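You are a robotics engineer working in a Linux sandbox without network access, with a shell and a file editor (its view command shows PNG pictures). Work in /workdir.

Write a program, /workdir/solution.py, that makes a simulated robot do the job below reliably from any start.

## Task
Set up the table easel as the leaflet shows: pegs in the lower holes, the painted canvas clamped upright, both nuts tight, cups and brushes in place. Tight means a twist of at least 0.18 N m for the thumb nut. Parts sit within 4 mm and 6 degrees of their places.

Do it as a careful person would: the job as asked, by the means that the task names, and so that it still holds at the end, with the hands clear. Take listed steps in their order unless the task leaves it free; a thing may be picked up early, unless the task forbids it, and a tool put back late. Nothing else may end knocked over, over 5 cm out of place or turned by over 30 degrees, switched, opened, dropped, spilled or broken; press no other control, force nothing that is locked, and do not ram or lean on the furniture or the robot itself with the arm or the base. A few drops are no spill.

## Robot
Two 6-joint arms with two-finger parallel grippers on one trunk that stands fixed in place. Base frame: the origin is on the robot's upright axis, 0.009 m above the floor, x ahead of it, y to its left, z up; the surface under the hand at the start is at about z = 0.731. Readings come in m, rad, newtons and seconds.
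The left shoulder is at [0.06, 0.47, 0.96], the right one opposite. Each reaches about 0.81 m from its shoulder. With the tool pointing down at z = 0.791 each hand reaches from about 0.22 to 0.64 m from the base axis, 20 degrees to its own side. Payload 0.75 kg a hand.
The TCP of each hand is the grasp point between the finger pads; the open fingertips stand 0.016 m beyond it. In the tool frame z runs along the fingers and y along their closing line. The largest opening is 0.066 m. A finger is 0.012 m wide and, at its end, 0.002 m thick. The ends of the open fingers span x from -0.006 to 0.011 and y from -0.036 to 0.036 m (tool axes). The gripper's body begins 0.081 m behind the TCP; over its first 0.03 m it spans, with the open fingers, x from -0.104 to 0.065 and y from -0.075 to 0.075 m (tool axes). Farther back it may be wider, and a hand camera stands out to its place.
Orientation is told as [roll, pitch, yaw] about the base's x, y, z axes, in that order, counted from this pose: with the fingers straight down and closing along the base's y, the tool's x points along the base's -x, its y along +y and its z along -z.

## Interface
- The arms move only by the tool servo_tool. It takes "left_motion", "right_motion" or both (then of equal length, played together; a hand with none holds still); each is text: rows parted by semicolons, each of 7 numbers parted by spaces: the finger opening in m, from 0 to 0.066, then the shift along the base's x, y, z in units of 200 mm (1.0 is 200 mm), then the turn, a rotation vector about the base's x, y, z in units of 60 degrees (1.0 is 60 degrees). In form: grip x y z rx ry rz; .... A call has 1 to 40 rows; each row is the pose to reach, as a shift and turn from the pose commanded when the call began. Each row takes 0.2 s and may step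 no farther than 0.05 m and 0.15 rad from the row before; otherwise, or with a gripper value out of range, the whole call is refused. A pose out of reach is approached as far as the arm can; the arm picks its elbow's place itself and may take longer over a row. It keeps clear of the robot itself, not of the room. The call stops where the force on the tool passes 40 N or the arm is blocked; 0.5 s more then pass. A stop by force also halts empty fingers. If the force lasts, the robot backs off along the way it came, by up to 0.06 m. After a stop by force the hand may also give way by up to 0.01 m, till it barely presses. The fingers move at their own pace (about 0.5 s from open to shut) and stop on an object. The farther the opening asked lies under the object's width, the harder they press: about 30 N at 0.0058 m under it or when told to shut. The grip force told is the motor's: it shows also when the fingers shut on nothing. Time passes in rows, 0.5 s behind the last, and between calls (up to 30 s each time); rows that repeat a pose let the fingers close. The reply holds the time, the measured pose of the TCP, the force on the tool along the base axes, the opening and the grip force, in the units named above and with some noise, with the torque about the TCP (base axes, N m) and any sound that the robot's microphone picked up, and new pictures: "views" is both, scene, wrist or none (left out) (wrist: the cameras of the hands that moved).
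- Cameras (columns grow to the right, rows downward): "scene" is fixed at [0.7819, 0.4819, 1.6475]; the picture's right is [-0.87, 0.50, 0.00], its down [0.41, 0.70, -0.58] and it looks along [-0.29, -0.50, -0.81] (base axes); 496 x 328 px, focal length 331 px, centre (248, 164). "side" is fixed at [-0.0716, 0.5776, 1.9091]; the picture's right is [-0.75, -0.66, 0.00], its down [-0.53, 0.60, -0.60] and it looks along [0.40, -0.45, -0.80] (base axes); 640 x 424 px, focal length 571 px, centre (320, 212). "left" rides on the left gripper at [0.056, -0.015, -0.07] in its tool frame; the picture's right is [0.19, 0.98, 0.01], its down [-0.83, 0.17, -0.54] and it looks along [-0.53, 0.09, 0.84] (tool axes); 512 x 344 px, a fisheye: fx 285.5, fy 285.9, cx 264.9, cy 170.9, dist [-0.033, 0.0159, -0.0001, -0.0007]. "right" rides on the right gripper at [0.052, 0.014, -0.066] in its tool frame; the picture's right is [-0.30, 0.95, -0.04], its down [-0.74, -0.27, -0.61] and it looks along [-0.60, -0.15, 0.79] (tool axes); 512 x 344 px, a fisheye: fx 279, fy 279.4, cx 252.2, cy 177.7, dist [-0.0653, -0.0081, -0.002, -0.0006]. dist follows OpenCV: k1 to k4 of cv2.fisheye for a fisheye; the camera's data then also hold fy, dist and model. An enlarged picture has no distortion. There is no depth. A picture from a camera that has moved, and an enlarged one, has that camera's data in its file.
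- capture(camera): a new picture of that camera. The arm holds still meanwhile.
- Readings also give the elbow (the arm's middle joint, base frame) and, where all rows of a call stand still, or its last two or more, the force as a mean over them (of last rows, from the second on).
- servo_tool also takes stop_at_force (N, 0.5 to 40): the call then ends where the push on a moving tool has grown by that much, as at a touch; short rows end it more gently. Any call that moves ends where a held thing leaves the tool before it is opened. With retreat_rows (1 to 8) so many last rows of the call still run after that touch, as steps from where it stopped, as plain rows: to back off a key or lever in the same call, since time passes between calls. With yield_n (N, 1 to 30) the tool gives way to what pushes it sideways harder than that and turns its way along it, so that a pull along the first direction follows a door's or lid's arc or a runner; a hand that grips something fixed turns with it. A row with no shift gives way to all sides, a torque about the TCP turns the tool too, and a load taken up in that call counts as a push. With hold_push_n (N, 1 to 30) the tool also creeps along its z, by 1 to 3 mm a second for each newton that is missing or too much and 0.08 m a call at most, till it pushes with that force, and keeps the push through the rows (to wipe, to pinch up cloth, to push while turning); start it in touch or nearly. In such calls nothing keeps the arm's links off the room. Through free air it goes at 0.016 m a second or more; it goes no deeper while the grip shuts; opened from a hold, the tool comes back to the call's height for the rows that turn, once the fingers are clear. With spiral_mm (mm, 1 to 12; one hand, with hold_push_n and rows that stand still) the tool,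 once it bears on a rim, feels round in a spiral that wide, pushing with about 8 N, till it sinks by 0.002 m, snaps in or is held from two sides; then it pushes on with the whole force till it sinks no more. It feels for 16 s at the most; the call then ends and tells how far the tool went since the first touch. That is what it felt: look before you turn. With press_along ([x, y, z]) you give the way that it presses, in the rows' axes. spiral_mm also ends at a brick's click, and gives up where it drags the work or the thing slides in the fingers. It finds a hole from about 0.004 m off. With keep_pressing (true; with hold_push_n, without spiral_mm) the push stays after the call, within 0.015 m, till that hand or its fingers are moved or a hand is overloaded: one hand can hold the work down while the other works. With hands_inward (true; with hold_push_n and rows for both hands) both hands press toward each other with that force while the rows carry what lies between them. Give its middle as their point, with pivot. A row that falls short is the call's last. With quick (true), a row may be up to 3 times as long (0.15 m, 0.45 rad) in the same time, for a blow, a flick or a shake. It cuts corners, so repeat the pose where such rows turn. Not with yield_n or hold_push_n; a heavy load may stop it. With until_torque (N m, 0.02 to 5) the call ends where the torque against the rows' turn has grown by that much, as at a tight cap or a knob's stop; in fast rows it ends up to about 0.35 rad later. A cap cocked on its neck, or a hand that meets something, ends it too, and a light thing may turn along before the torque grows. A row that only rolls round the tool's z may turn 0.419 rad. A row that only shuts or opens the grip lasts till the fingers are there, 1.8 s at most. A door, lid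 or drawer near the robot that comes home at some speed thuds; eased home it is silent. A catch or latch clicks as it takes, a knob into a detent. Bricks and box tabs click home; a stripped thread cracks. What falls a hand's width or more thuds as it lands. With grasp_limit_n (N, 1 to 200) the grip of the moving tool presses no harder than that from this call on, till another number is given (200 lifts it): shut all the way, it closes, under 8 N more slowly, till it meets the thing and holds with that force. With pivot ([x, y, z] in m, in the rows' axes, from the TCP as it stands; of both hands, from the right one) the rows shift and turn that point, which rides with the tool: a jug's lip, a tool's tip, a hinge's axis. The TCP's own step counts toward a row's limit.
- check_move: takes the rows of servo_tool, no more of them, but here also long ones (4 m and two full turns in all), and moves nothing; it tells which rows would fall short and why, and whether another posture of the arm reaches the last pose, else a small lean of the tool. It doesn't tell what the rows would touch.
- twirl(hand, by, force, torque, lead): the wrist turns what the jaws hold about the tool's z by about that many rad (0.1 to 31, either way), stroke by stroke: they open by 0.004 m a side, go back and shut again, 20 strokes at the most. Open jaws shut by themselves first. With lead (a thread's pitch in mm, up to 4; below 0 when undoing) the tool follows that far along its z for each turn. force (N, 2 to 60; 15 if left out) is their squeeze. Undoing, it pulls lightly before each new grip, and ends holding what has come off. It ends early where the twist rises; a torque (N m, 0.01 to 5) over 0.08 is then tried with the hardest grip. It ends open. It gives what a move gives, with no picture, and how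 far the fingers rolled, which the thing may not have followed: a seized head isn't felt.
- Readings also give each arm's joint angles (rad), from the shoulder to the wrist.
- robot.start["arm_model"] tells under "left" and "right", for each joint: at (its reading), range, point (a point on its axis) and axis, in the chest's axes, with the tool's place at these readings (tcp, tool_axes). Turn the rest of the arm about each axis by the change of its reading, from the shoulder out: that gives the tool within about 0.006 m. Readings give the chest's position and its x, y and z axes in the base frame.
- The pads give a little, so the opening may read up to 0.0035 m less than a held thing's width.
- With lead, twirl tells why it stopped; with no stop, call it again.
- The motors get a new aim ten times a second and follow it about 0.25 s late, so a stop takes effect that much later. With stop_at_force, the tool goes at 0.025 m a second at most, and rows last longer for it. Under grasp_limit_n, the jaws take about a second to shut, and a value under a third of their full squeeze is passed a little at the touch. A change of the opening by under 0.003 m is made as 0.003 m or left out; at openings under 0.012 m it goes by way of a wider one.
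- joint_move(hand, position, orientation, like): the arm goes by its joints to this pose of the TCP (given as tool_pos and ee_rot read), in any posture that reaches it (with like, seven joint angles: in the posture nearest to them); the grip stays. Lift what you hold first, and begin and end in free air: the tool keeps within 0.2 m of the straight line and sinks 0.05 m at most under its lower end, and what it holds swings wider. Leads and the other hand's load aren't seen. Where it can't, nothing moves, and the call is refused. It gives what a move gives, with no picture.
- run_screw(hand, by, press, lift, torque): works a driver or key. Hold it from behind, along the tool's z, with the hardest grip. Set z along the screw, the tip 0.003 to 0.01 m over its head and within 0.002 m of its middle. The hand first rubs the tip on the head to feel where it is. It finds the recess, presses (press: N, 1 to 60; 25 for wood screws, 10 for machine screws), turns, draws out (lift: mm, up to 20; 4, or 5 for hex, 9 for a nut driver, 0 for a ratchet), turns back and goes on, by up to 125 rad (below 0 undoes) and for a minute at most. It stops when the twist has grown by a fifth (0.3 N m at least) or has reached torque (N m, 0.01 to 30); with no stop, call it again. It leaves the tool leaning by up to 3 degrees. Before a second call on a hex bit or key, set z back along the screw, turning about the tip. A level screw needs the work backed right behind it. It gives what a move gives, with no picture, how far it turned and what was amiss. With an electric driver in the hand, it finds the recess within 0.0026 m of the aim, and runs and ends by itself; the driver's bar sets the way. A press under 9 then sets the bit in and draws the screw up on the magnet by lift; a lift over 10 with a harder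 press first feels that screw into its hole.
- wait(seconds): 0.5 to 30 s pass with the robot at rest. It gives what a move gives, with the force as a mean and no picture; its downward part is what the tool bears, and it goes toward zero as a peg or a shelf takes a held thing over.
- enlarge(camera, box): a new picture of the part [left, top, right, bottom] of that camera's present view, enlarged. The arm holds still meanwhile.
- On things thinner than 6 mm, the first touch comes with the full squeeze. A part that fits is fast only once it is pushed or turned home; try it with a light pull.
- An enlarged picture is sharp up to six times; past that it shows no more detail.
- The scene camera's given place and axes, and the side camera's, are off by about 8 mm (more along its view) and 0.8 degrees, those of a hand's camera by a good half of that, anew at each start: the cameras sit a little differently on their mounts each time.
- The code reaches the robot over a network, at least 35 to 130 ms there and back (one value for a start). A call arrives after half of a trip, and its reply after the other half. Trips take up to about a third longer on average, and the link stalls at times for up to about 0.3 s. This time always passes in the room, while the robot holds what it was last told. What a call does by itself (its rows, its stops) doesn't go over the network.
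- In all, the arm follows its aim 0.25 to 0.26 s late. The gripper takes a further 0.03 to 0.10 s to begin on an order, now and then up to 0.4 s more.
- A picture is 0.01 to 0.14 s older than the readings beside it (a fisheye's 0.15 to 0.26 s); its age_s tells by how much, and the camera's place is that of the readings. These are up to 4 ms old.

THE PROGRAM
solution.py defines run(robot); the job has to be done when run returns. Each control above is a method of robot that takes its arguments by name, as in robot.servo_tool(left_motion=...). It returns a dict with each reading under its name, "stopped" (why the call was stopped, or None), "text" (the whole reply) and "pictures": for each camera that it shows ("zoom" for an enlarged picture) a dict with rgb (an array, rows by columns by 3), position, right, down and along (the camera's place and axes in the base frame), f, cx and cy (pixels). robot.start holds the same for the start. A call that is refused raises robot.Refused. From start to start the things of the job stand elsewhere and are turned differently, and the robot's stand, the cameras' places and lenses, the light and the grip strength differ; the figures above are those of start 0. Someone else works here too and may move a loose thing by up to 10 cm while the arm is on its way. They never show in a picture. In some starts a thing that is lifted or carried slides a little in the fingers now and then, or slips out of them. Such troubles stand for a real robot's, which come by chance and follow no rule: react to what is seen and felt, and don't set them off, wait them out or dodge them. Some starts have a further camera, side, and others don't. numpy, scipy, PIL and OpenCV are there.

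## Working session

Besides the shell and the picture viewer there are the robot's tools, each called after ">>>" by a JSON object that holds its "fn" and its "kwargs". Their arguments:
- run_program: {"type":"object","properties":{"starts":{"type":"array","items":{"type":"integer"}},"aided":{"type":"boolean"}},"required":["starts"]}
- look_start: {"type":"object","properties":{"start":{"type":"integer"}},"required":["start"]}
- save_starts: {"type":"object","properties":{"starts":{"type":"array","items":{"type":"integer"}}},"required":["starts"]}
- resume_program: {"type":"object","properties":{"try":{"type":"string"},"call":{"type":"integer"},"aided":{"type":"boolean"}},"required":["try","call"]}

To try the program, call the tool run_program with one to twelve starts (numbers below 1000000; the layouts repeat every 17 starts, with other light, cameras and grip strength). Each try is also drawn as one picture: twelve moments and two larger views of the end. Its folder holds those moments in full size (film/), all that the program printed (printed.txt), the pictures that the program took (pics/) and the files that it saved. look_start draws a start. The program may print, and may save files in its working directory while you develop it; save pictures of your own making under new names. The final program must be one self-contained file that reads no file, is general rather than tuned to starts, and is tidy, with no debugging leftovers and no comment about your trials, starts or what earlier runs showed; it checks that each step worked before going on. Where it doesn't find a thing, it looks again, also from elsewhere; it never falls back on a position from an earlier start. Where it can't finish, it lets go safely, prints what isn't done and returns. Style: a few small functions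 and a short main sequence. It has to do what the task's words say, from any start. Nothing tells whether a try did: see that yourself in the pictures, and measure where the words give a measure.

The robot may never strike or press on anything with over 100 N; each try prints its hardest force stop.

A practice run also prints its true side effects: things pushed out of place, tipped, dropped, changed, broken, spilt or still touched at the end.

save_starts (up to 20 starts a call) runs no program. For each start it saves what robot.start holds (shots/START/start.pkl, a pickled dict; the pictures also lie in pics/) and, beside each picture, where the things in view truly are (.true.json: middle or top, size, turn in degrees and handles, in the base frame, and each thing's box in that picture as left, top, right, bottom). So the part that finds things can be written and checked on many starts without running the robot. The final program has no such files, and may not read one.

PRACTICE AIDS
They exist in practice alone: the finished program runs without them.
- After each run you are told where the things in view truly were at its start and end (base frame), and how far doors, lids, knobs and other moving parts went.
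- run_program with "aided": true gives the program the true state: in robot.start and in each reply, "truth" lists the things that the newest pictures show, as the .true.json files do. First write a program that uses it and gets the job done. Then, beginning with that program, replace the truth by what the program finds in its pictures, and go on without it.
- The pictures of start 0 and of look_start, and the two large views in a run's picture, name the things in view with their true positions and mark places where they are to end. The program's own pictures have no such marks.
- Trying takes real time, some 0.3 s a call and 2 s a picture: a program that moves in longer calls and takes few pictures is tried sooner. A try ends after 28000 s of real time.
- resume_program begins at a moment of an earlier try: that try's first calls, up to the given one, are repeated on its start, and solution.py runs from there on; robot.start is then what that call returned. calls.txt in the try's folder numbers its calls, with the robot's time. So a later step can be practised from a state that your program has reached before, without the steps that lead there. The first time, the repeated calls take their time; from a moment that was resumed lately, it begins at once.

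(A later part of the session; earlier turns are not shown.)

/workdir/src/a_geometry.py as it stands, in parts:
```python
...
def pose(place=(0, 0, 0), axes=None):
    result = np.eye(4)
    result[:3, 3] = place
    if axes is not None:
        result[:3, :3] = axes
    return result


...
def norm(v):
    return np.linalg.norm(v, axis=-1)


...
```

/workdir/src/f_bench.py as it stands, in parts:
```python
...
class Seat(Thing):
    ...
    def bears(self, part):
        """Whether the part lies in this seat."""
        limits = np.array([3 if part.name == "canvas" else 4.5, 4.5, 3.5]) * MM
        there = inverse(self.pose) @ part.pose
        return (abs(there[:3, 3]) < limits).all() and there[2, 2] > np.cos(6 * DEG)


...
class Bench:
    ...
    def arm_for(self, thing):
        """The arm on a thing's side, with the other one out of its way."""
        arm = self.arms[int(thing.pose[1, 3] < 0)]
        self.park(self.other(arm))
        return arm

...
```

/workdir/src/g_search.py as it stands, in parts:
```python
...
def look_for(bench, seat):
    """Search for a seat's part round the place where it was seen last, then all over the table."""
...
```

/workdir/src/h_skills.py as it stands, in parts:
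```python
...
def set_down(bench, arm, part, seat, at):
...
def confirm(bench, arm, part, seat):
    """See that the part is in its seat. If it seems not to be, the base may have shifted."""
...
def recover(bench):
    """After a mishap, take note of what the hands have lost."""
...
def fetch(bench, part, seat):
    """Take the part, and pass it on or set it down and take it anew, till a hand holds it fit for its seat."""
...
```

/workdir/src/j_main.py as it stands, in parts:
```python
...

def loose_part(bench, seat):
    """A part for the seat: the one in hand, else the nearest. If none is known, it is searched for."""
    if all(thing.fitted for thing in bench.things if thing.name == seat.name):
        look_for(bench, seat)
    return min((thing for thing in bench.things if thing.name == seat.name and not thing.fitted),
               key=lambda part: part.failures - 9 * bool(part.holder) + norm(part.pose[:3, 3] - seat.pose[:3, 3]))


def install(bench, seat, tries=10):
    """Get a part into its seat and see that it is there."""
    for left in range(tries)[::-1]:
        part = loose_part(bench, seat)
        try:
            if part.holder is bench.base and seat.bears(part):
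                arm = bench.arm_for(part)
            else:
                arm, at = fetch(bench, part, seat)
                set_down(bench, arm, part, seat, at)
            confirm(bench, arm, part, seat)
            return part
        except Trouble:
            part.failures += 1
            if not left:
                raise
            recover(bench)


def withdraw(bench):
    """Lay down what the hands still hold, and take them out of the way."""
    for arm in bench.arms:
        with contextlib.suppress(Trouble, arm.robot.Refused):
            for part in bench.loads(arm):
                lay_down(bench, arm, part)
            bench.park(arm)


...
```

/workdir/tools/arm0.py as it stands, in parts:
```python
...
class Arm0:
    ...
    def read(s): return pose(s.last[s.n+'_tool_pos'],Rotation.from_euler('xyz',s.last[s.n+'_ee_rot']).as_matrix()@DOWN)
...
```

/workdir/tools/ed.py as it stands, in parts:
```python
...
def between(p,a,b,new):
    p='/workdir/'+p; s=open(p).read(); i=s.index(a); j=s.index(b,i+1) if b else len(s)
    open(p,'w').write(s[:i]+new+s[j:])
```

```bash
cd /workdir; cat src/ee_grips.py; cat src/i_nuts.py
```

```text
# ---------------------------------------------------------------- choosing grips

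PAD = np.array([1.5, 0, 13]) * MM       # where the fingers bear on a thing, in the tool's frame
FINGERTIP = np.array([(-6.5, 0, 16), (9.5, 0, 16)]) * MM
STAND_OFF = pose(-Z * 0.03)
ROOM, RELEASE = 0.013, 0.008            # how much wider than a thing the fingers open to take it, and to let it go


class Grip:
    """A way to hold a part: the tool's pose in the part's frame, the width held and how awkward it is."""

    def __init__(self, tool, width, cost):
        self.tool, self.width, self.cost = tool, width, cost
        self.opening = min(width + ROOM, WIDE_OPEN)


def pinches(point, across, width, cost=0.0, deep=0.0, slant_cost=0.0, step=12):
    """Grips from all round on one spot of a part (mm). Slant is the tool's angle to the part's z."""
    grips = []
    for slant in np.arange(-180, 180, step) * DEG:
        along = turn(across * slant) @ (-Z if across[2] == 0 else X)
        for side in (across, -across):
            axes = np.stack([np.cross(side, along), side, along], 1)
            tool = pose(np.array(point) * MM - axes @ (PAD - Z * deep * MM), axes)
            grips.append(Grip(tool, width * MM, cost + slant_cost * abs(slant)))
    return grips


def rail_grips(end, width, height):
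    """The less the fingers slant, the deeper they can reach without meeting the mat."""
    grips = [grip for x in (-end, -56, -30, 0, 30, 56, end) for grip in pinches((x, 0, height), Y, width, abs(x) / 220)]
    for grip in grips:
        slant = min(abs(grip.tool[0, 2]), 0.58)
        grip.tool, grip.cost = grip.tool @ pose(Z * (3.2 - 5.5 * slant) * MM), grip.cost + 0.5 * slant
    return grips


def brush_grips(height):
    return [grip for z in (35, height - 46, height - 21) for grip in pinches((0, 0, z), Y, 12, z / 150, 4)]


def low_grips(heights, across, width, reach=5):
    """Grips on a stick that lies on the table: the fingertips go only so far (mm) past its axis."""
    grips = [grip for z in heights for grip in pinches((0, 0, z), across, width, 1.5) if abs(grip.tool[2, 2]) < 0.85]
    for grip in grips:
        down = unit(grip.tool[:3, 2] * (1, 1, 0))
        grip.tool = shifted(grip.tool, down * (reach * MM - (carry(grip.tool, FINGERTIP) @ down).max()))
    return grips


def edge_grips(*edges):
    """Grips on the top and bottom of a rail that lies on its side. An edge is its y and its thickness."""
    return [grip for x in (-40, 0, 40) for y, thick in edges for grip in pinches((x, y, thick / 2), Z, thick, 1.5, 2, step=18)]


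GRIPS = {
    "upright": [grip for z in (70, 115, 160, 190) for across, width in ((X, 17.8), (Y, 13.8))
                for grip in pinches((0, 0, z), across, width, z / 150, 8)],
    "cross rail": rail_grips(78, 28, 9),
    "ledge": rail_grips(78, 48, 9),
    "clamp": rail_grips(78, 44.8, 11),
    "head rail": rail_grips(70, 21.8, 8.7),
    "peg": [grip for z, cost in ((27, 0), (30, 0.4), (33, 1.2)) for grip in pinches((0, 0, z), Y, 14, cost, 2, 0.6, 6)],
    "canvas": [grip for x, z in ((-62, 88), (-36, 88), (0, 88), (36, 88), (62, 88), (-62, 50), (62, 50), (-62, 12), (62, 12))
               for grip in pinches((x, 0, z), Y, 12, abs(x) / 300, 4, step=10)],
    "nut": [grip for z, cost in ((10, 0), (12, 0.7)) for grip in pinches((0, 0, z), Y, 26.2, cost, 0, 0.3, 6)],
    "cup": pinches((0, 0, 27), Y, 33.6, deep=3, slant_cost=0.3),
    "yellow brush": brush_grips(101),
    "green brush": brush_grips(111),
    "blue brush": brush_grips(121),
}
FALLEN_GRIPS = {
    "upright": low_grips((75, 115, 170), X, 17.8) + low_grips((75, 115, 170), Y, 13.8, 7),
    "cross rail": edge_grips((-5, 13.9), (5, 13.9)),
    "ledge": edge_grips((-17, 20.8), (15, 13.9)),
    "clamp": edge_grips((-17, 19.9), (17, 19.9)),
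    "head rail": edge_grips((-2, 11.9), (2, 11.9)),
    "peg": low_grips((25,), Y, 14) + pinches((0, 0, 7), X, 6, 2, 2, step=18),
    "nut": pinches((0, 0, 8), X, 26.2, 1.5, step=18),
    "cup": pinches((0, 0, 8), X, 33.6, 1.5, 3, step=18),
    **dict.fromkeys(BRUSH_PLACES, low_grips((30, 55), Y, 12, 4.5)),
}
RAILS = ("cross rail", "ledge", "clamp", "head rail")
SMALL = ("peg", "nut", "cup")           # these are better set down and taken anew than passed from hand to hand
LOOKS_ALIKE = {"upright": 2, "cross rail": 2, "head rail": 2, "ledge": 1, "clamp": 1, "canvas": 1}


def spins(name, most=36):
    """The turns about a part's z that leave it as it was."""
    count = LOOKS_ALIKE.get(name, most)
    return hinge(2, np.arange(count) * 2 * np.pi / count)


def padded(hand):
    """The hand with some room round it, the more the farther from the fingertips."""
    return hand + np.outer(np.clip(0.06 * (PAD[2] - hand[:, 2]), 0, 0.005), (0, 0, 0, 1))


@functools.cache
def usable_grips(arm, name, fallen=False):
    part, grips = Obstacles([Thing(name, SHAPES[name], np.eye(4))]), GRIPS[name] + FALLEN_GRIPS.get(name, []) * fallen
    return [grip for grip in grips if part.gap(placed(padded(hand_beads(arm, grip.opening)), grip.tool)) > 2 * MM]


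def strain(arm, tools, obstacles, opening):
    """How awkward each series of tool poses (last axis) is: infinite if out of reach or too near to something."""
    joints = arm.solve(tools)
    spare = leeway(joints).min(-1)
    fine = (spare > 0.005) & (abs(np.diff(joints, axis=-2)).max((-1, -2)) < 1.2)
    gap = obstacles.gap(arm_beads(arm, joints[fine], padded(hand_beads(arm, opening)))).min(-1, initial=1)
    costs = np.full(spare.shape, np.inf)
    costs[fine] = 0.08 / (spare[fine] + 0.025) + np.interp(gap / MM, (-1, 1, 3, 12), (3.5, 0.6, 0.25, 0.05), left=np.inf)
    return costs


def best_poses(arm, grips, choices, extra, leave, room, obstacles):
    """For each grip the least cost of holding the part at one of its choices of pose, and that pose.

    leave holds the shifts by which the part comes or goes."""
    at = choices @ np.array([grip.tool for grip in grips])[:, None]
    series = np.stack([at @ STAND_OFF, at] + [pose(shift) @ at for shift in leave], 2)
    costs = strain(arm, series, obstacles, max(grip.width for grip in grips) + room) + extra
    best = costs.argmin(1)
    return costs.min(1), np.broadcast_to(choices, at.shape)[np.arange(len(grips)), best]


def seems_sunk(part, obstacles):
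    """How far a part seems to lie below the top that bears it, through errors of sight."""
    points = carry(part.pose, part.shape.rows[:, :3])
    height = obstacles.gap(np.r_[points[points[:, 2].argmin()] + Z * 7 * MM, 0][None])
    return np.interp(height / MM, (2, 4, 7), (0, 3, 0)) * MM


def pick_costs(arm, grips, part, obstacles):
    """A bar or plate that lies too far off may be taken askew: it comes round as the fingers close."""
    skews = [(0, 0)] + [(lean, 0) for lean in (-3, 3, -6, 6) if part.name in LOOKS_ALIKE]
    skews = np.array(skews + [(0, yaw) for yaw in (-10, 10, -19, 19, -28, 28) if part.name in RAILS]) * DEG
    choices = np.array([[nudged(at, np.r_[0, 0, 0, (at @ grip.tool)[:3, 0] * lean + Z * yaw], carry(at @ grip.tool, PAD))
                         for at in part.pose @ spins(part.name) for lean, yaw in skews] for grip in grips[:None if skews.any() else 1]])
    outmost = np.array([[abs(carry(grip.tool, PAD)[0]) > 0.065] for grip in grips])
    extra = np.resize(abs(skews) @ (2, 1), choices.shape[1]) * (15 + 30 * outmost)
    sunk = seems_sunk(part, obstacles)
    costs, poses = best_poses(arm, grips, pose(Z * sunk) @ choices, extra, [part.way_out()], ROOM, obstacles)
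    return costs, pose(-Z * sunk) @ poses


def place_costs(arm, grips, seat, obstacles):
    leave = [seat.pose[:3, :3] @ seat.hover * share for share in (0.5, 1)]
    choices = np.array([seat.pose @ pose(axes=turn(X * lean)) @ spin for spin in spins(seat.name) for lean in seat.leans])
    return best_poses(arm, grips, choices[None], np.resize(3 * np.abs(seat.leans), len(choices)), leave, RELEASE, obstacles)


def meeting_poses(bench, part):
    """Poses for a part between both hands: over the table, with room all round."""
    poses, spheres = np.tile(np.eye(4), (6000, 1, 1)), shape_beads(part.shape)
    chance = np.random.default_rng(part.failures)
    poses[:, :3, :3] = Rotation.random(len(poses), chance).as_matrix()
    places = chance.uniform((0.35, -0.1, 0.2), (0.42, 0.1, 0.42), (len(poses), 3)) + Z * bench.floor
    poses[:, :3, 3] = places - poses[:, :3, :3] @ spheres[:, :3].mean(0)
    return poses[bench.round_about(part).gap(placed(spheres[::3], poses)) > 0.06][:1000]


def meetings(arms, grips, poses, obstacles):
    """The pairs of grips with which both hands can hold a part in one of these poses: both indices, cost and pose."""
    costs, hands = [], []
    for arm, own in zip(arms, grips):
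        tools = poses @ np.array([grip.tool for grip in own])[:, None]
        joints = arm.solve(tools)
        spare = np.minimum(leeway(joints), 1.9 - abs(joints[..., 3]))
        fine = (spare > 0.2) & (tools[..., 2, 2] < 0.3)
        fine[fine] = obstacles.gap(arm_beads(arm, joints[fine], PALM_BEADS[::4])) > 0.04
        costs.append(np.where(fine, 0.1 / abs(spare), np.inf).astype(np.float32))
        hands.append([placed(np.vstack([padded(hand_beads(arm, grip.opening)), WRIST_BEADS - (0, 0, HAND, 0)]), grip.tool)
                      for grip in own])
    pairs, right_hands = [], np.array(hands[1])
    for i, left_hand in enumerate(hands[0]):
        both = costs[0][i] + costs[1]
        near = np.flatnonzero(np.isfinite(both.min(1)))
        pairs += [(i, len(hands[0]) + j, both[j].min() + 0.015 / gap, poses[both[j].argmin()])
                  for j, gap in zip(near, Obstacles([], left_hand).gap(right_hands[near])) if gap > 0.012]
    return pairs


class Plan:
    """For every grip of either hand, what it costs to get the part from there to its seat, and the next move.

    A move is a place, or the index of the other hand's grip, with the part's pose there."""

    def __init__(self, bench, part, seat):
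        self.arms, self.obstacles = bench.arms, bench.round_about(part)
        self.grips = [list(usable_grips(arm, part.name, part.fallen)) for arm in self.arms]
        for arm, own in zip(self.arms, self.grips):
            if part.holder is arm:
                own.append(Grip(inverse(part.local), float(arm.reading("width")), np.inf))
        self.holds = [(arm, grip) for arm, own in zip(self.arms, self.grips) for grip in own]
        self.awkward = np.array([grip.cost + 0.3 * bench.chance.uniform(0, part.failures) for _, grip in self.holds])
        if part.holder in self.arms:
            start = np.where(np.isinf(self.awkward), 0, np.inf)
        else:
            start, self.picks = self.for_all(pick_costs, part)
            start += self.awkward
        self.rest, self.moves = np.full(len(start), np.inf), {}
        self.add_place(seat, 0)
        onward = self.rest + self.awkward
        for stand in bench.stands(part):
            if (start + self.rest).min() > 2.5 + onward.min():
                self.add_place(stand, stand.risk + (self.for_all(pick_costs, stand)[0] + onward).min())
        if (start + self.rest).min() > (10 if part.name in SMALL else 3.5):
            self.add_handovers(meeting_poses(bench, part))
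        self.first = (start + self.rest).argmin()
        self.cost = (start + self.rest).min()

    def for_all(self, costs_of, thing):
        each = [costs_of(arm, own, thing, self.obstacles) for arm, own in zip(self.arms, self.grips)]
        return [np.concatenate(column) for column in zip(*each)]

    def offer(self, hold, cost, move):
        if cost < self.rest[hold]:
            self.rest[hold], self.moves[hold] = cost, move

    def add_place(self, place, then):
        if np.isfinite(then):
            for hold, (cost, at) in enumerate(zip(*self.for_all(place_costs, place))):
                self.offer(hold, cost + then, (place, at))

    def add_handovers(self, poses):
        for left, right, cost, at in meetings(self.arms, self.grips, poses, self.obstacles) * 2:
            for giver, taker in ((left, right), (right, left)):
                self.offer(giver, 2 + cost + self.awkward[taker] + self.rest[taker], (taker, at))


# ---------------------------------------------------------------- turning the nuts

THREAD = 5.5 * MM               # a nut's way from where it is set on to the head rail
SEATED, TIGHT, TOO_TIGHT = 0.12, 0.27, 0.5      # growth of the twist in a stroke; the grip itself may add 0.09


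def best_stroke(bench, nut, home):
    """The arm, and the tool's poses in the nut's frame, for a long clockwise stroke at a small slant."""
    obstacles, options = bench.round_about(nut), []
    for arm in bench.arms:
        for grip in usable_grips(arm, "nut"):
            tools = hinge(2, -np.arange(48) * 15 * DEG) @ shifted(grip.tool, grip.tool[:3, 2] * (5, 5, 0) * MM)
            costs = strain(arm, home @ np.stack([tools, np.roll(tools, -1, 0)], 1)[:24], obstacles, grip.opening)
            for first, count in np.ndindex(24, 12):
                worst = np.roll(costs, -first)[:count].max(initial=0)
                options.append((10 * grip.cost + worst + 12 / (count + 0.1), arm, tools[first:first + count + 1]))
    _, arm, tools = min(options, key=lambda option: option[0])
    if len(tools) < 4:
        raise Trouble("no hand can turn the nut")
    return arm, tools


class Winder:
    """A hand that turns a nut stroke by stroke, swinging round the nut's axis."""

    def __init__(self, bench, nut, home):
        self.arm, tools = best_stroke(bench, nut, home)
        self.tool, self.span = tools[0], 15 * (len(tools) - 1)
        self.angle, self.home = self.span / 2, home
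        self.arm.opening = 0.038
        bench.park(bench.other(self.arm))
        bench.go(self.arm, self.arm.solve(self.tool_at(self.angle, 0.03)))
        update(bench, nut, [bench.zoom(self.arm, nut.corners(0.012))], LOOSE, tries=20)
        self.home = home @ pose(carry(inverse(home), nut.pose[:3, 3]) * (1, 1, 0))
        self.arm.slide(self.tool_at(self.angle, 4 * MM))
        self.arm.settle(self.tool_at(self.angle), -home[:3, 2], PAD, 0.8 * MM, tries=4)

    def tool_at(self, angle, height=0):
        return self.home @ hinge(2, -angle * DEG, Z * height) @ self.tool

    def swing(self, angle, pace, **options):
        """Tells whether the hand got to the angle."""
        angles = np.linspace(self.angle, angle, int(abs(angle - self.angle) / pace) + 2)[1:]
        before, ended = self.arm.joints, self.arm.follow(self.arm.solve(self.tool_at(angles)), 0.033, 40, **options)
        self.angle = angle - twist_to(self.tool_at(angle), self.arm.pose)[3:] @ self.home[:3, 2] / DEG
        if ended and self.arm.opening:
            self.arm.learn(before)
        return ended

    def stroke(self, twist, length=36, pace=2):
        """Grip, turn by length in steps of pace (degrees) and open. Tells whether the twist grew by that much."""
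        self.swing((self.span - length) / 2, 7)
        self.arm.grip(0, grasp_limit_n=200)
        gripped = holds(self.arm, 0.026)
        resisted = gripped and not self.swing((self.span + length) / 2, pace, until_torque=twist)
        self.arm.grip(0.038)
        if not gripped:
            raise Trouble("the fingers missed the nut")
        return resisted

    def wind(self):
        """Run the nut down, then turn on till the fingers slip. Tells whether it is tight."""
        if not any(self.stroke(SEATED, self.span, 6) and self.stroke(SEATED) for _ in range(3600 // self.span)):
            return False
        for _ in range(2):
            self.stroke(TOO_TIGHT)
        return any(self.stroke(TIGHT) for _ in range(3))

    def leave(self):
        self.arm.slide(self.tool_at(self.angle, 0.03))


def tighten(bench, nut, seat):
    for _ in range(4):
        winder = Winder(bench, nut, seat.pose @ pose(-Z * THREAD))
        try:
            tight = winder.wind()
        finally:
            winder.leave()
        bench.find_base(winder.arm)
        nut.pose = winder.home if tight else nut.pose
        if abs(misplacement(bench, winder.arm, nut, seat)[2] + THREAD) < 2.5 * MM and tight:
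            return
    raise Trouble("the nut is not tight")
```

```bash
cd /workdir; cat tools/dev_drop.py; cat tools/dev_trace.py; cat tmp/s3.py; cat tools/sim.py; cat tools/sum.sh; cat tools/go.sh; ls runs | tail -30
```

```text
DROP = dict(step=-1, done=set(), rng=None, truth={}, n=0, left=0)
@wrap(Arm, 'send')
def _(f, a, aims, **k):
    b = BENCH[0]
    if DROP['step'] in DROP.get('set', ()) and DROP['step'] not in DROP['done'] and b.loads(a) and 'travel' in callers():
        r = DROP['left']; DROP['left'] -= len(aims)
        if r < len(aims):
            DROP['done'].add(DROP['step']); r = max(min(r, len(aims) - 3), 0)
            if r: f(a, aims[:r], **k)
            a.opening = min(float(a.reading('width')) + .012, .066); f(a, aims[r:r + 2]); a.grip(0); DROP['truth'] = {}
            log('DROPPED', b.loads(a)[0].name, (b.loads(a)[0].pose[:3, 3] - Z * b.floor).round(2), now()); return False
    return f(a, aims, **k)
@wrap(Arm, 'picture')
def _(f, a, *x):
    v = f(a, *x)
    for t in getattr(a.robot, 'truth', []): DROP['truth'][t['name'], tuple(np.round(t['centre'], 2))] = t
    return v
@wrap(None, 'found_in')
def _(f, b, name, views, middle, span):
    T = [t for t in DROP['truth'].values() if kind_of(t['name']) == name]; DROP['n'] += 1
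    log('  TRUTH', DROP['n'], [(t['centre'], t['yaw'], t['tilt'], (np.array(t['foot_top_z']) - b.floor).round(3).tolist()) for t in T])
    pickle.dump(dict(views=[dict(pack(v), free=v.free, cast=v.cast, doubt=v.doubt) for v in views], name=name, middle=middle, span=span, truth=T), open(f'drop{DROP["n"]}.pkl', 'wb')); save(b, f'd{DROP["n"]}')
    return f(b, name, views, middle, span)
@wrap(None, 'look_for')
def _(f, b, seat):
    save(b, f'l{DROP["n"] + 1}'); return f(b, seat)
def run(robot):
    b = Bench(Counted(robot)); S = leaflet_steps(b.base); rng = np.random.default_rng(int(abs(robot.start['left_tool_pos'][0]) * 1e4))
    DROP['set'] = set(rng.choice([0, 1, 2, 3, 4, 5, 7, 8], 4, False)) | set(rng.choice([9, 10, 11, 12, 13, 14, 15], 4, False)); log('SET', DROP['set'])
    b.survey(); take_stock(b, [s.name for s in S]); broken = False
    for k, seat in enumerate(S):
        if (broken and k < 11) or (k > 8 and k not in DROP['set']): continue
        DROP['step'] = k; DROP['left'] = rng.integers(1, 11)
        try: install(b, seat, 5); print(k, seat.name, 'ok', 'dropped' * (k in DROP['done']), end='; ')
        except Exception as e:
            print(k, seat.name, 'FAILED', e, end='; '); log(traceback.format_exc()); broken = k < 9; recover(b)
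            for a in b.arms:
                with contextlib.suppress(Trouble):
                    for p in b.loads(a): lay_down(b, a, p)
    withdraw(b)
import sys, traceback, resource
MAIN = Bench
BENCH = []
def now(): return f"[{BENCH[0].arms[0].robot.n} t{BENCH[0].arms[0].reply['time_s']:.0f} cpu{time.process_time():.0f}]"
def callers(): return [f.name for f in traceback.extract_stack() if f.name not in ('wrap', 'callers', '<genexpr>', '<lambda>')]
def wrap(owner, name):
    def deco(g):
        f = getattr(owner, name) if owner else globals()[name]
        def wrap(*a, **k): return g(f, *a, **k)
        setattr(owner, name, wrap) if owner else globals().__setitem__(name, wrap)
    return deco
@wrap(Trouble, '__init__')
def _(f, e, *a): f(e, *a); log('  TROUBLE', now(), a, [c for c in callers() if c != '_'][-6:])
@wrap(Bench, '__init__')
def _(f, b, r): BENCH[:] = [b]; f(b, r)
@wrap(Bench, 'refit')
def _(g, b, th, views, *a, **k):
    f = g(b, th, views, *a, **k); C = [c for c in callers() if c not in ('_', 'update', 'judge')]
    if 'likeliest' in C: return f
    if f.support < .68 or C[-1] in ('misplacement', 'line_up', 'update_hold'): show(views, [(th.shape, f.pose)], C[-1] + '_' + th.name)
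    if f.support < .62 or C[-1] in ('misplacement', 'update_hold'): pickle.dump(dict(tag=C[-1], result=f.pose, views=[dict(pack(v), free=v.free, cast=v.cast, doubt=v.doubt) for v in views], name=th.name, pose=th.pose, a=a, k=k, things=[(t.name, t.pose) for t in b.things if t is not th], mat=b.mat.pose), open(f'fit{SHOTS[0]:03d}.pkl', 'wb'))
    log('   ', SHOTS[0], C[-1], th.name, 'moved', (twist_to(th.pose, f.pose) / U6).round(1), 'sup', round(f.support, 2), f.count, round(f.merit, 2)); return f
@wrap(Bench, 'register')
def _(f, b, views, seat, part):
    if seat.name in ('nut', 'peg') and len(views) == 3: pickle.dump(dict(views=[dict(pack(v), free=v.free, cast=v.cast, doubt=v.doubt) for v in views], name=part.name, pose=part.pose, seat=seat.local, things=[(t.name, t.pose) for t in b.things if t is not part], mat=b.mat.pose), open(f'reg{SHOTS[0]:03d}.pkl', 'wb'))
    p = [v.pose[:3, 3].copy() for v in views]; f(b, views, seat, part); log('    register', *[f'{((v.pose[:3, 3] - q) / MM).round(1)}~{(np.diag(v.doubt)[:2] ** .5 / MM).round(1)}' for v, q in zip(views, p)])
@wrap(None, 'likeliest')
def _(f, b, g, name, *a):
    s, t = f(b, g, name, *a); log('  likeliest', name, a, round(s, 2), (t.pose[:3, 3] / MM).round(), round(yaw_of(t.pose) / DEG), 'tilt', round(np.arccos(min(t.pose[2, 2], 1)) / DEG)); return s, t
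@wrap(Plan, '__init__')
def _(f, p, b, part, seat):
    f(p, b, part, seat); a, g = p.holds[p.first]; m = p.moves.get(p.first, [None])[0]
    log('  plan', now(), part.name, round(p.cost, 2), a.name, 'pad', (carry(g.tool, PAD) / MM).round(), 'z', g.tool[:3, 2], 'y', g.tool[:3, 1].round(), 'seat' if m is seat else ('stand', m.local[:3, 3].round(3).tolist()) if isinstance(m, Seat) else m)
@wrap(Descent, 'sink')
def _(f, d, aside, force=0):
    p = d.place / MM; r = f(d, aside, force); log('    sink', (np.array(aside) / MM).round(1), force, p.round(1), '->', (d.place / MM).round(1), (twist_to(d.at, d.part.pose)[3:] @ d.axes / DEG).round(1), 'F', (d.arm.reading('wrist_force') @ d.axes).round(), 'w', round(d.arm.reading('width') / MM, 1), d.arm.reading('grasp_force'), now()); return r
@wrap(None, 'misplacement')
def _(f, b, arm, part, seat):
    r = f(b, arm, part, seat); log('  MISPLACED', part.name, (r / MM).round(1), 'tilt', round(np.arccos(min(1, part.pose[:3, 2] @ seat.pose[:3, 2])) / DEG, 1)); return r
@wrap(Winder, 'swing')
def _(f, w, *a, **k):
    r = f(w, *a, **k)
    if k:
        w.count = getattr(w, 'count', 0) + 1
        if not r or a[1] == 2 or w.count % 6 == 1: log('    stroke', w.count, w.arm.name, w.span, a, k['until_torque'], 'STOP' if not r else '', round(w.angle), ((carry(inverse(w.tool_at(w.angle)) @ w.arm.pose, PAD) - PAD) @ w.tool[:3, :3].T / MM).round(1), 'T', (w.arm.reading('ft_torque') @ w.home[:3, 2]).round(2), 'F', (w.arm.reading('wrist_force') @ w.home[:3, :3]).round(), w.arm.reading('width'), now())
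    return r
@wrap(None, 'install')
def _(f, b, seat, *a):
    k = sum(t.fitted for t in b.things); save(b, f's{k}'); log('STEP', k, seat.name, now()); return f(b, seat, *a)
@wrap(None, 'tighten')
def _(f, b, *a): save(b, f'n{sum(t.fitted for t in b.things) - 1}'); return f(b, *a)
@wrap(None, 'withdraw')
def _(f, b):
    save(b, 'end'); f(b); print('fitted', sum(t.fitted for t in b.things), now(), 'MB', resource.getrusage(0).ru_maxrss // 1000)
@wrap(None, 'take_stock')
def _(f, b, *a):
    E = np.array([twist_to(b.base.pose, v.pose @ s) / U6 for v, s, k in b.sightings]); log('SURVEY', len(E), np.sqrt((E ** 2).mean(0)), now()); f(b, *a)
@wrap(None, 'run')
def _(f, robot):
    try:
        if 'STATE' not in globals(): return f(Counted(robot))
        b = resumed(robot); S = leaflet_steps(b.base)
        for t in b.things:
            if t.holder is b.base: t.seat = min((s for s in S if s.name == t.name), key=lambda s: norm(s.pose[:3, 3] - t.pose[:3, 3]))
        try:
            for k in KS:
                part = next((t for t in b.things if t.fitted and t.seat is S[k]), None) or install(b, S[k])
                if part.name == 'nut': tighten(b, part, S[k])
        except Trouble as e: print(e)
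        withdraw(b)
    except Exception: log(traceback.format_exc()); raise
exec(open('/workdir/tools/sim.py').read())
VERBOSE=len(sys.argv)==2
_pi=Plan.__init__; PL=[]
def pi(p,b,part,seat): _pi(p,b,part,seat); PL.append(p)
Plan.__init__=pi
Bench.look=lambda b,a,*x,**k: Blank(a)
for n in map(int,sys.argv[1:]):
    b=from_truth(n); t0=time.time(); out=[]
    for k,seat in enumerate(leaflet_steps(b.base)):
        if k==9: nut0=next(t for t in b.things if t.name=='nut').pose
        if k==10: b.things.append(Thing('nut',SHAPES['nut'],nut0))
        PL[:]=[]; part=loose_part(b,seat)
        try:
            part=install(b,seat,2); note=f'{PL[0].cost:.1f}'+'+'*(len(PL)-2)
            if seat.name=='nut': w=Winder(b,part,seat.pose@pose(-Z*THREAD)); w.leave(); note+=f'({w.arm.name[0]}{w.span}/{np.arccos(-w.tool[2,2])/DEG:.0f})'
        except Trouble as e:
            note=f'[{seat.name}: {e}]'; part.holder,part.local,part.fitted=b.base,seat.local,True
        out.append(note)
    print(n,' '.join(out),round(time.time()-t0),'s',b.arms[0].robot.n,flush=True)
# kinematics-only stand-in for the robot
exec(open('/workdir/tools/lib.py').read())
import truths
def log(*a): print(*a, flush=True)
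exec(open('/workdir/tools/dev_setup.py').read())
class Sim:
    Refused = RuntimeError
    def __init__(s, n):
        s.start = fake(n).start; s.n = 0; s.t = 0; s.width = {}
        s.T = {h: pose(s.start[h + '_tool_pos'], Rotation.from_euler('xyz', s.start[h + '_ee_rot']).as_matrix() @ TOOL_DOWN) for h in ('left', 'right')}; s.w = dict(left=.066, right=.066)
    def reply(s):
        s.n += 1; r = dict(stopped=None, time_s=s.t)
        for h, T in s.T.items(): r.update({h + '_tool_pos': T[:3, 3], h + '_ee_rot': Rotation.from_matrix(T[:3, :3] @ TOOL_DOWN).as_euler('xyz'), h + '_width': s.w[h]})
        return r
    def servo_tool(s, **k):
        for h in s.T:
            if h + '_motion' in k:
                rows = np.array([r.split() for r in k[h + '_motion'].split(';')], float); d = rows[:, 1:] * np.repeat([.2, np.pi / 3], 3)
                Ts = [s.T[h]] + [nudged(s.T[h], x) for x in d]; st = np.array([twist_to(a, b) for a, b in zip(Ts, Ts[1:])])
                assert len(rows) <= 40 and norm(st[:, :3]).max() < .05 and norm(st[:, 3:]).max() < .15, st
                s.T[h] = Ts[-1]; s.w[h] = rows[-1, 0] or s.width.get(h, 0); s.t += .5 + .2 * len(rows)
        return s.reply()
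    def joint_move(s, hand, position, orientation, like=None):
        s.T[hand] = pose(position, Rotation.from_euler('xyz', orientation).as_matrix() @ TOOL_DOWN); s.t += .8; return s.reply()
    def wait(s, seconds): return s.reply()
Lag.__call__ = lambda s, j, w: np.zeros(6)
Lag.learn = lambda *a: None
class Blank:
    def __init__(s, a): s.pose = a.pose @ a.mount; s.arm = a
Arm.picture = lambda a, box=None: Blank(a)
Bench.zoom = lambda b, a, p: Blank(a)
class Good:
    def __init__(s, t): s.pose, s.support = t.pose, 1
Bench.refit = lambda b, t, *a, **k: Good(t)
Bench.register = lambda *a: None
_take = take
def take(bench, arm, part, grip, at): arm.robot.width[arm.name] = grip.width; return _take(bench, arm, part, grip, at)
_plan = Plan.__init__
def plan_init(p, b, part, seat):
    t = time.time(); _plan(p, b, part, seat); a, g = p.holds[p.first]; m = p.moves.get(p.first, [None])[0]
    if VERBOSE: log('  plan', part.name, round(p.cost, 2), a.name, 'pad', carry(g.tool, PAD) / MM, 'z', g.tool[:3, 2], 'y', g.tool[:3, 1], 'seat' if m is seat else 'stand' if isinstance(m, Seat) else m, round(time.time() - t, 1), 's')
Plan.__init__ = plan_init
VERBOSE = True
def from_state(path):
    S = pickle.load(open(path, 'rb')); R = Sim(int(path.split('start')[1].split('/')[0]) % 17); b = Bench(R)
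    for a, s in zip(b.arms, S['arms']): a.__dict__.update(s); R.T[a.name] = links(a.aim, a.told_shoulder)[-1]
    b.arms[0].reply.update(R.reply()); load_state(b, S); return b
def locate(b, part): b.look_twice(b.arm_for(part), part.corners(0.012), [part])
def from_truth(n):
    R = Sim(n); b = Bench(R); tr = truths.things(n)
    base = next(t for t in tr if t['name'] == 'easel base'); b.floor = base['foot_top_z'][0]; b.base.pose = shifted(true_pose(base), Z * FEET * MM)
    mat = pickle.load(open('/workdir/tmp/mats.pkl', 'rb'))[n] if n != 13 else flat_pose(.46, .05, b.floor, 0)
    b.mat = Thing('mat', MAT, mat); b.furniture = [b.mat] + b.furniture + surroundings(mat); b.unexplored = []
    b.things = [b.base] + [Thing(kind_of(t['name']), SHAPES[kind_of(t['name'])], true_pose(t)) for t in tr if kind_of(t['name']) in SHAPES]
    return b
_lower = Descent.run
def lower(d): _lower(d); d.arm.slide(d.at @ inverse(d.part.local))
Descent.run = lower
def upto(n, k):
    b = from_truth(n); S = leaflet_steps(b.base)
    for j, seat in enumerate(S[:k + 1]):
        if j == 9: nut0 = next(t for t in b.things if t.name == 'nut').pose
        if j == 10: b.things.append(Thing('nut', SHAPES['nut'], nut0))
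        part = loose_part(b, seat)
        if j < k: part.holder, part.local, part.fitted = b.base, seat.local, True
    return b, part, S[k]
#!/bin/bash
for d in /workdir/runs/$1_*; do echo "== $(basename $d) $(tail -2 $d/printed.txt | tr '\n' ' ' | cut -c1-200)"; grep -h "TROUBLE\|CALL\|Error" $d/log.txt | sed "s/'_run_module_as_main', //; s/'_run_code', //; s/'<module>', //; s/'run', //; s/'install', //; s/'//g" | cut -c1-${2:-150} | head -${3:-12}; done
#!/bin/bash
# go.sh TRY tag "steps"
echo "KS = [$3]" > /workdir/tmp/ks.py
python /workdir/tools/resume.py $1 $2 tools/dev_trace.py tmp/ks.py $4
043_start2
043_start3
043_start4
043_start5
043_start6
043_start7
044_start10
044_start11
044_start12
044_start13
044_start14
044_start15
044_start16
044_start9
045_start1
045_start11
045_start12
045_start14
045_start16
045_start5
045_start7
045_start9
046_start1
047_start1
047_start19
047_start23
047_start37
049_start16
050_start16
051_start16
```

```bash
cd /workdir; cat > tmp/e.py <<'EOF'
exec(open('/workdir/tools/ed.py').read())
between('/workdir/src/j_main.py','def loose_part','def withdraw','''def loose_part(bench, seat):
    """A part for the seat: the one in hand, else the nearest. One that was lost or never seen is searched for."""
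    if seat.name in bench.last_seen or all(thing.fitted for thing in bench.things if thing.name == seat.name):
        look_for(bench, seat)
    return min((thing for thing in bench.things if thing.name == seat.name and not thing.fitted),
               key=lambda part: part.failures - 9 * bool(part.holder) + norm(part.pose[:3, 3] - seat.pose[:3, 3]))


def put_in(bench, part, seat):
    try:
        if part.holder is bench.base and seat.bears(part):
            arm = bench.arm_for(part)
        else:
            arm, at = fetch(bench, part, seat)
            set_down(bench, arm, part, seat, at)
        confirm(bench, arm, part, seat)
    except Trouble:
        part.failures += 1
        raise
    return part


def install(bench, seat, tries=10):
    """Get a part into its seat and see that it is there."""
    for _ in range(tries - 1):
        try:
            return put_in(bench, loose_part(bench, seat), seat)
        except Trouble:
            recover(bench)
    return put_in(bench, loose_part(bench, seat), seat)


''')
EOF
cat tools/ed.py; python tmp/e.py; cat src/j_main.py | head -50; (timeout 550 python tmp/s3.py 0 6 > tmp/o1.txt 2>&1 &) ; timeout 550 python tmp/s3.py 16 3; sleep 5; cat tmp/o1.txt
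```

```text
def edit(p,*pairs):
    p='/workdir/'+p; s=open(p).read()
    for a,b in pairs:
        assert a in s,(p,a)
        s=s.replace(a,b)
    open(p,'w').write(s)
def between(p,a,b,new):
    p='/workdir/'+p; s=open(p).read(); i=s.index(a); j=s.index(b,i+1) if b else len(s)
    open(p,'w').write(s[:i]+new+s[j:])


# ---------------------------------------------------------------- the job

def loose_part(bench, seat):
    """A part for the seat: the one in hand, else the nearest. If none is known, it is searched for."""
    if all(thing.fitted for thing in bench.things if thing.name == seat.name):
        look_for(bench, seat)
    return min((thing for thing in bench.things if thing.name == seat.name and not thing.fitted),
               key=lambda part: part.failures - 9 * bool(part.holder) + norm(part.pose[:3, 3] - seat.pose[:3, 3]))


def install(bench, seat, tries=10):
    """Get a part into its seat and see that it is there."""
    for left in range(tries)[::-1]:
        part = loose_part(bench, seat)
        try:
            if part.holder is bench.base and seat.bears(part):
                arm = bench.arm_for(part)
            else:
                arm, at = fetch(bench, part, seat)
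                set_down(bench, arm, part, seat, at)
            confirm(bench, arm, part, seat)
            return part
        except Trouble:
            part.failures += 1
            if not left:
                raise
            recover(bench)


def withdraw(bench):
    """Lay down what the hands still hold, and take them out of the way."""
    for arm in bench.arms:
        with contextlib.suppress(Trouble, arm.robot.Refused):
            for part in bench.loads(arm):
                lay_down(bench, arm, part)
            bench.park(arm)


def run(robot):
    bench = Bench(robot)
    steps = leaflet_steps(bench.base)
    try:
        bench.survey()
        take_stock(bench, [seat.name for seat in steps])
        while steps:
            part = install(bench, steps[0])
            if part.name == "nut":
                tighten(bench, part, steps[0])
16 1.0 1.0 4.1+ inf+ 0.9 3.9+ 0.8 3.8+ 7.5 0.8(l90/30) 0.7(r105/18) 1.0 3.4++ 0.6 0.6 0.7 94 s 434
3 1.0 1.2 1.5 0.9 0.8 4.0+ 0.9 3.8+ 1.8 1.3(l90/36) 0.8(r105/18) 2.2 3.2++ 0.6 0.8 0.6 122 s 409
0 1.5 1.3 1.6 1.0 0.9 4.1+ 3.6 1.7 9.7 1.0(l105/42) 0.8(r105/42) 1.2 3.4++ 0.6 0.8 0.9 48 s 393
6 1.5 1.3 1.5 1.9 inf+++ 1.4 0.7 3.0 2.3 0.7(r165/0) 0.8(l135/12) 0.6 0.6 5.0+ 4.5+ 0.8 66 s 419Traceback (most recent call last):
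  File "/workdir/tmp/e.py", line 2, in <module>
    between('/workdir/src/j_main.py','def loose_part','def withdraw','''def loose_part(bench, seat):
    ~~~~~~~^^^^^^^^^^^^^^^^^^^^^^^^^^^^^^^^^^^^^^^^^^^^^^^^^^^^^^^^^^^^^^^^^^^^^^^^^^^^^^^^^^^^^^^^^
        """A part for the seat: the one in hand, else the nearest. One that was lost or never seen is searched for."""
        ^^^^^^^^^^^^^^^^^^^^^^^^^^^^^^^^^^^^^^^^^^^^^^^^^^^^^^^^^^^^^^^^^^^^^^^^^^^^^^^^^^^^^^^^^^^^^^^^^^^^^^^^^^^^^^
    ...<29 lines>...
    
    
    ''')
    ^^^^
  File "<string>", line 8, in between
FileNotFoundError: [Errno 2] No such file or directory: '/workdir//workdir/src/j_main.py'
```

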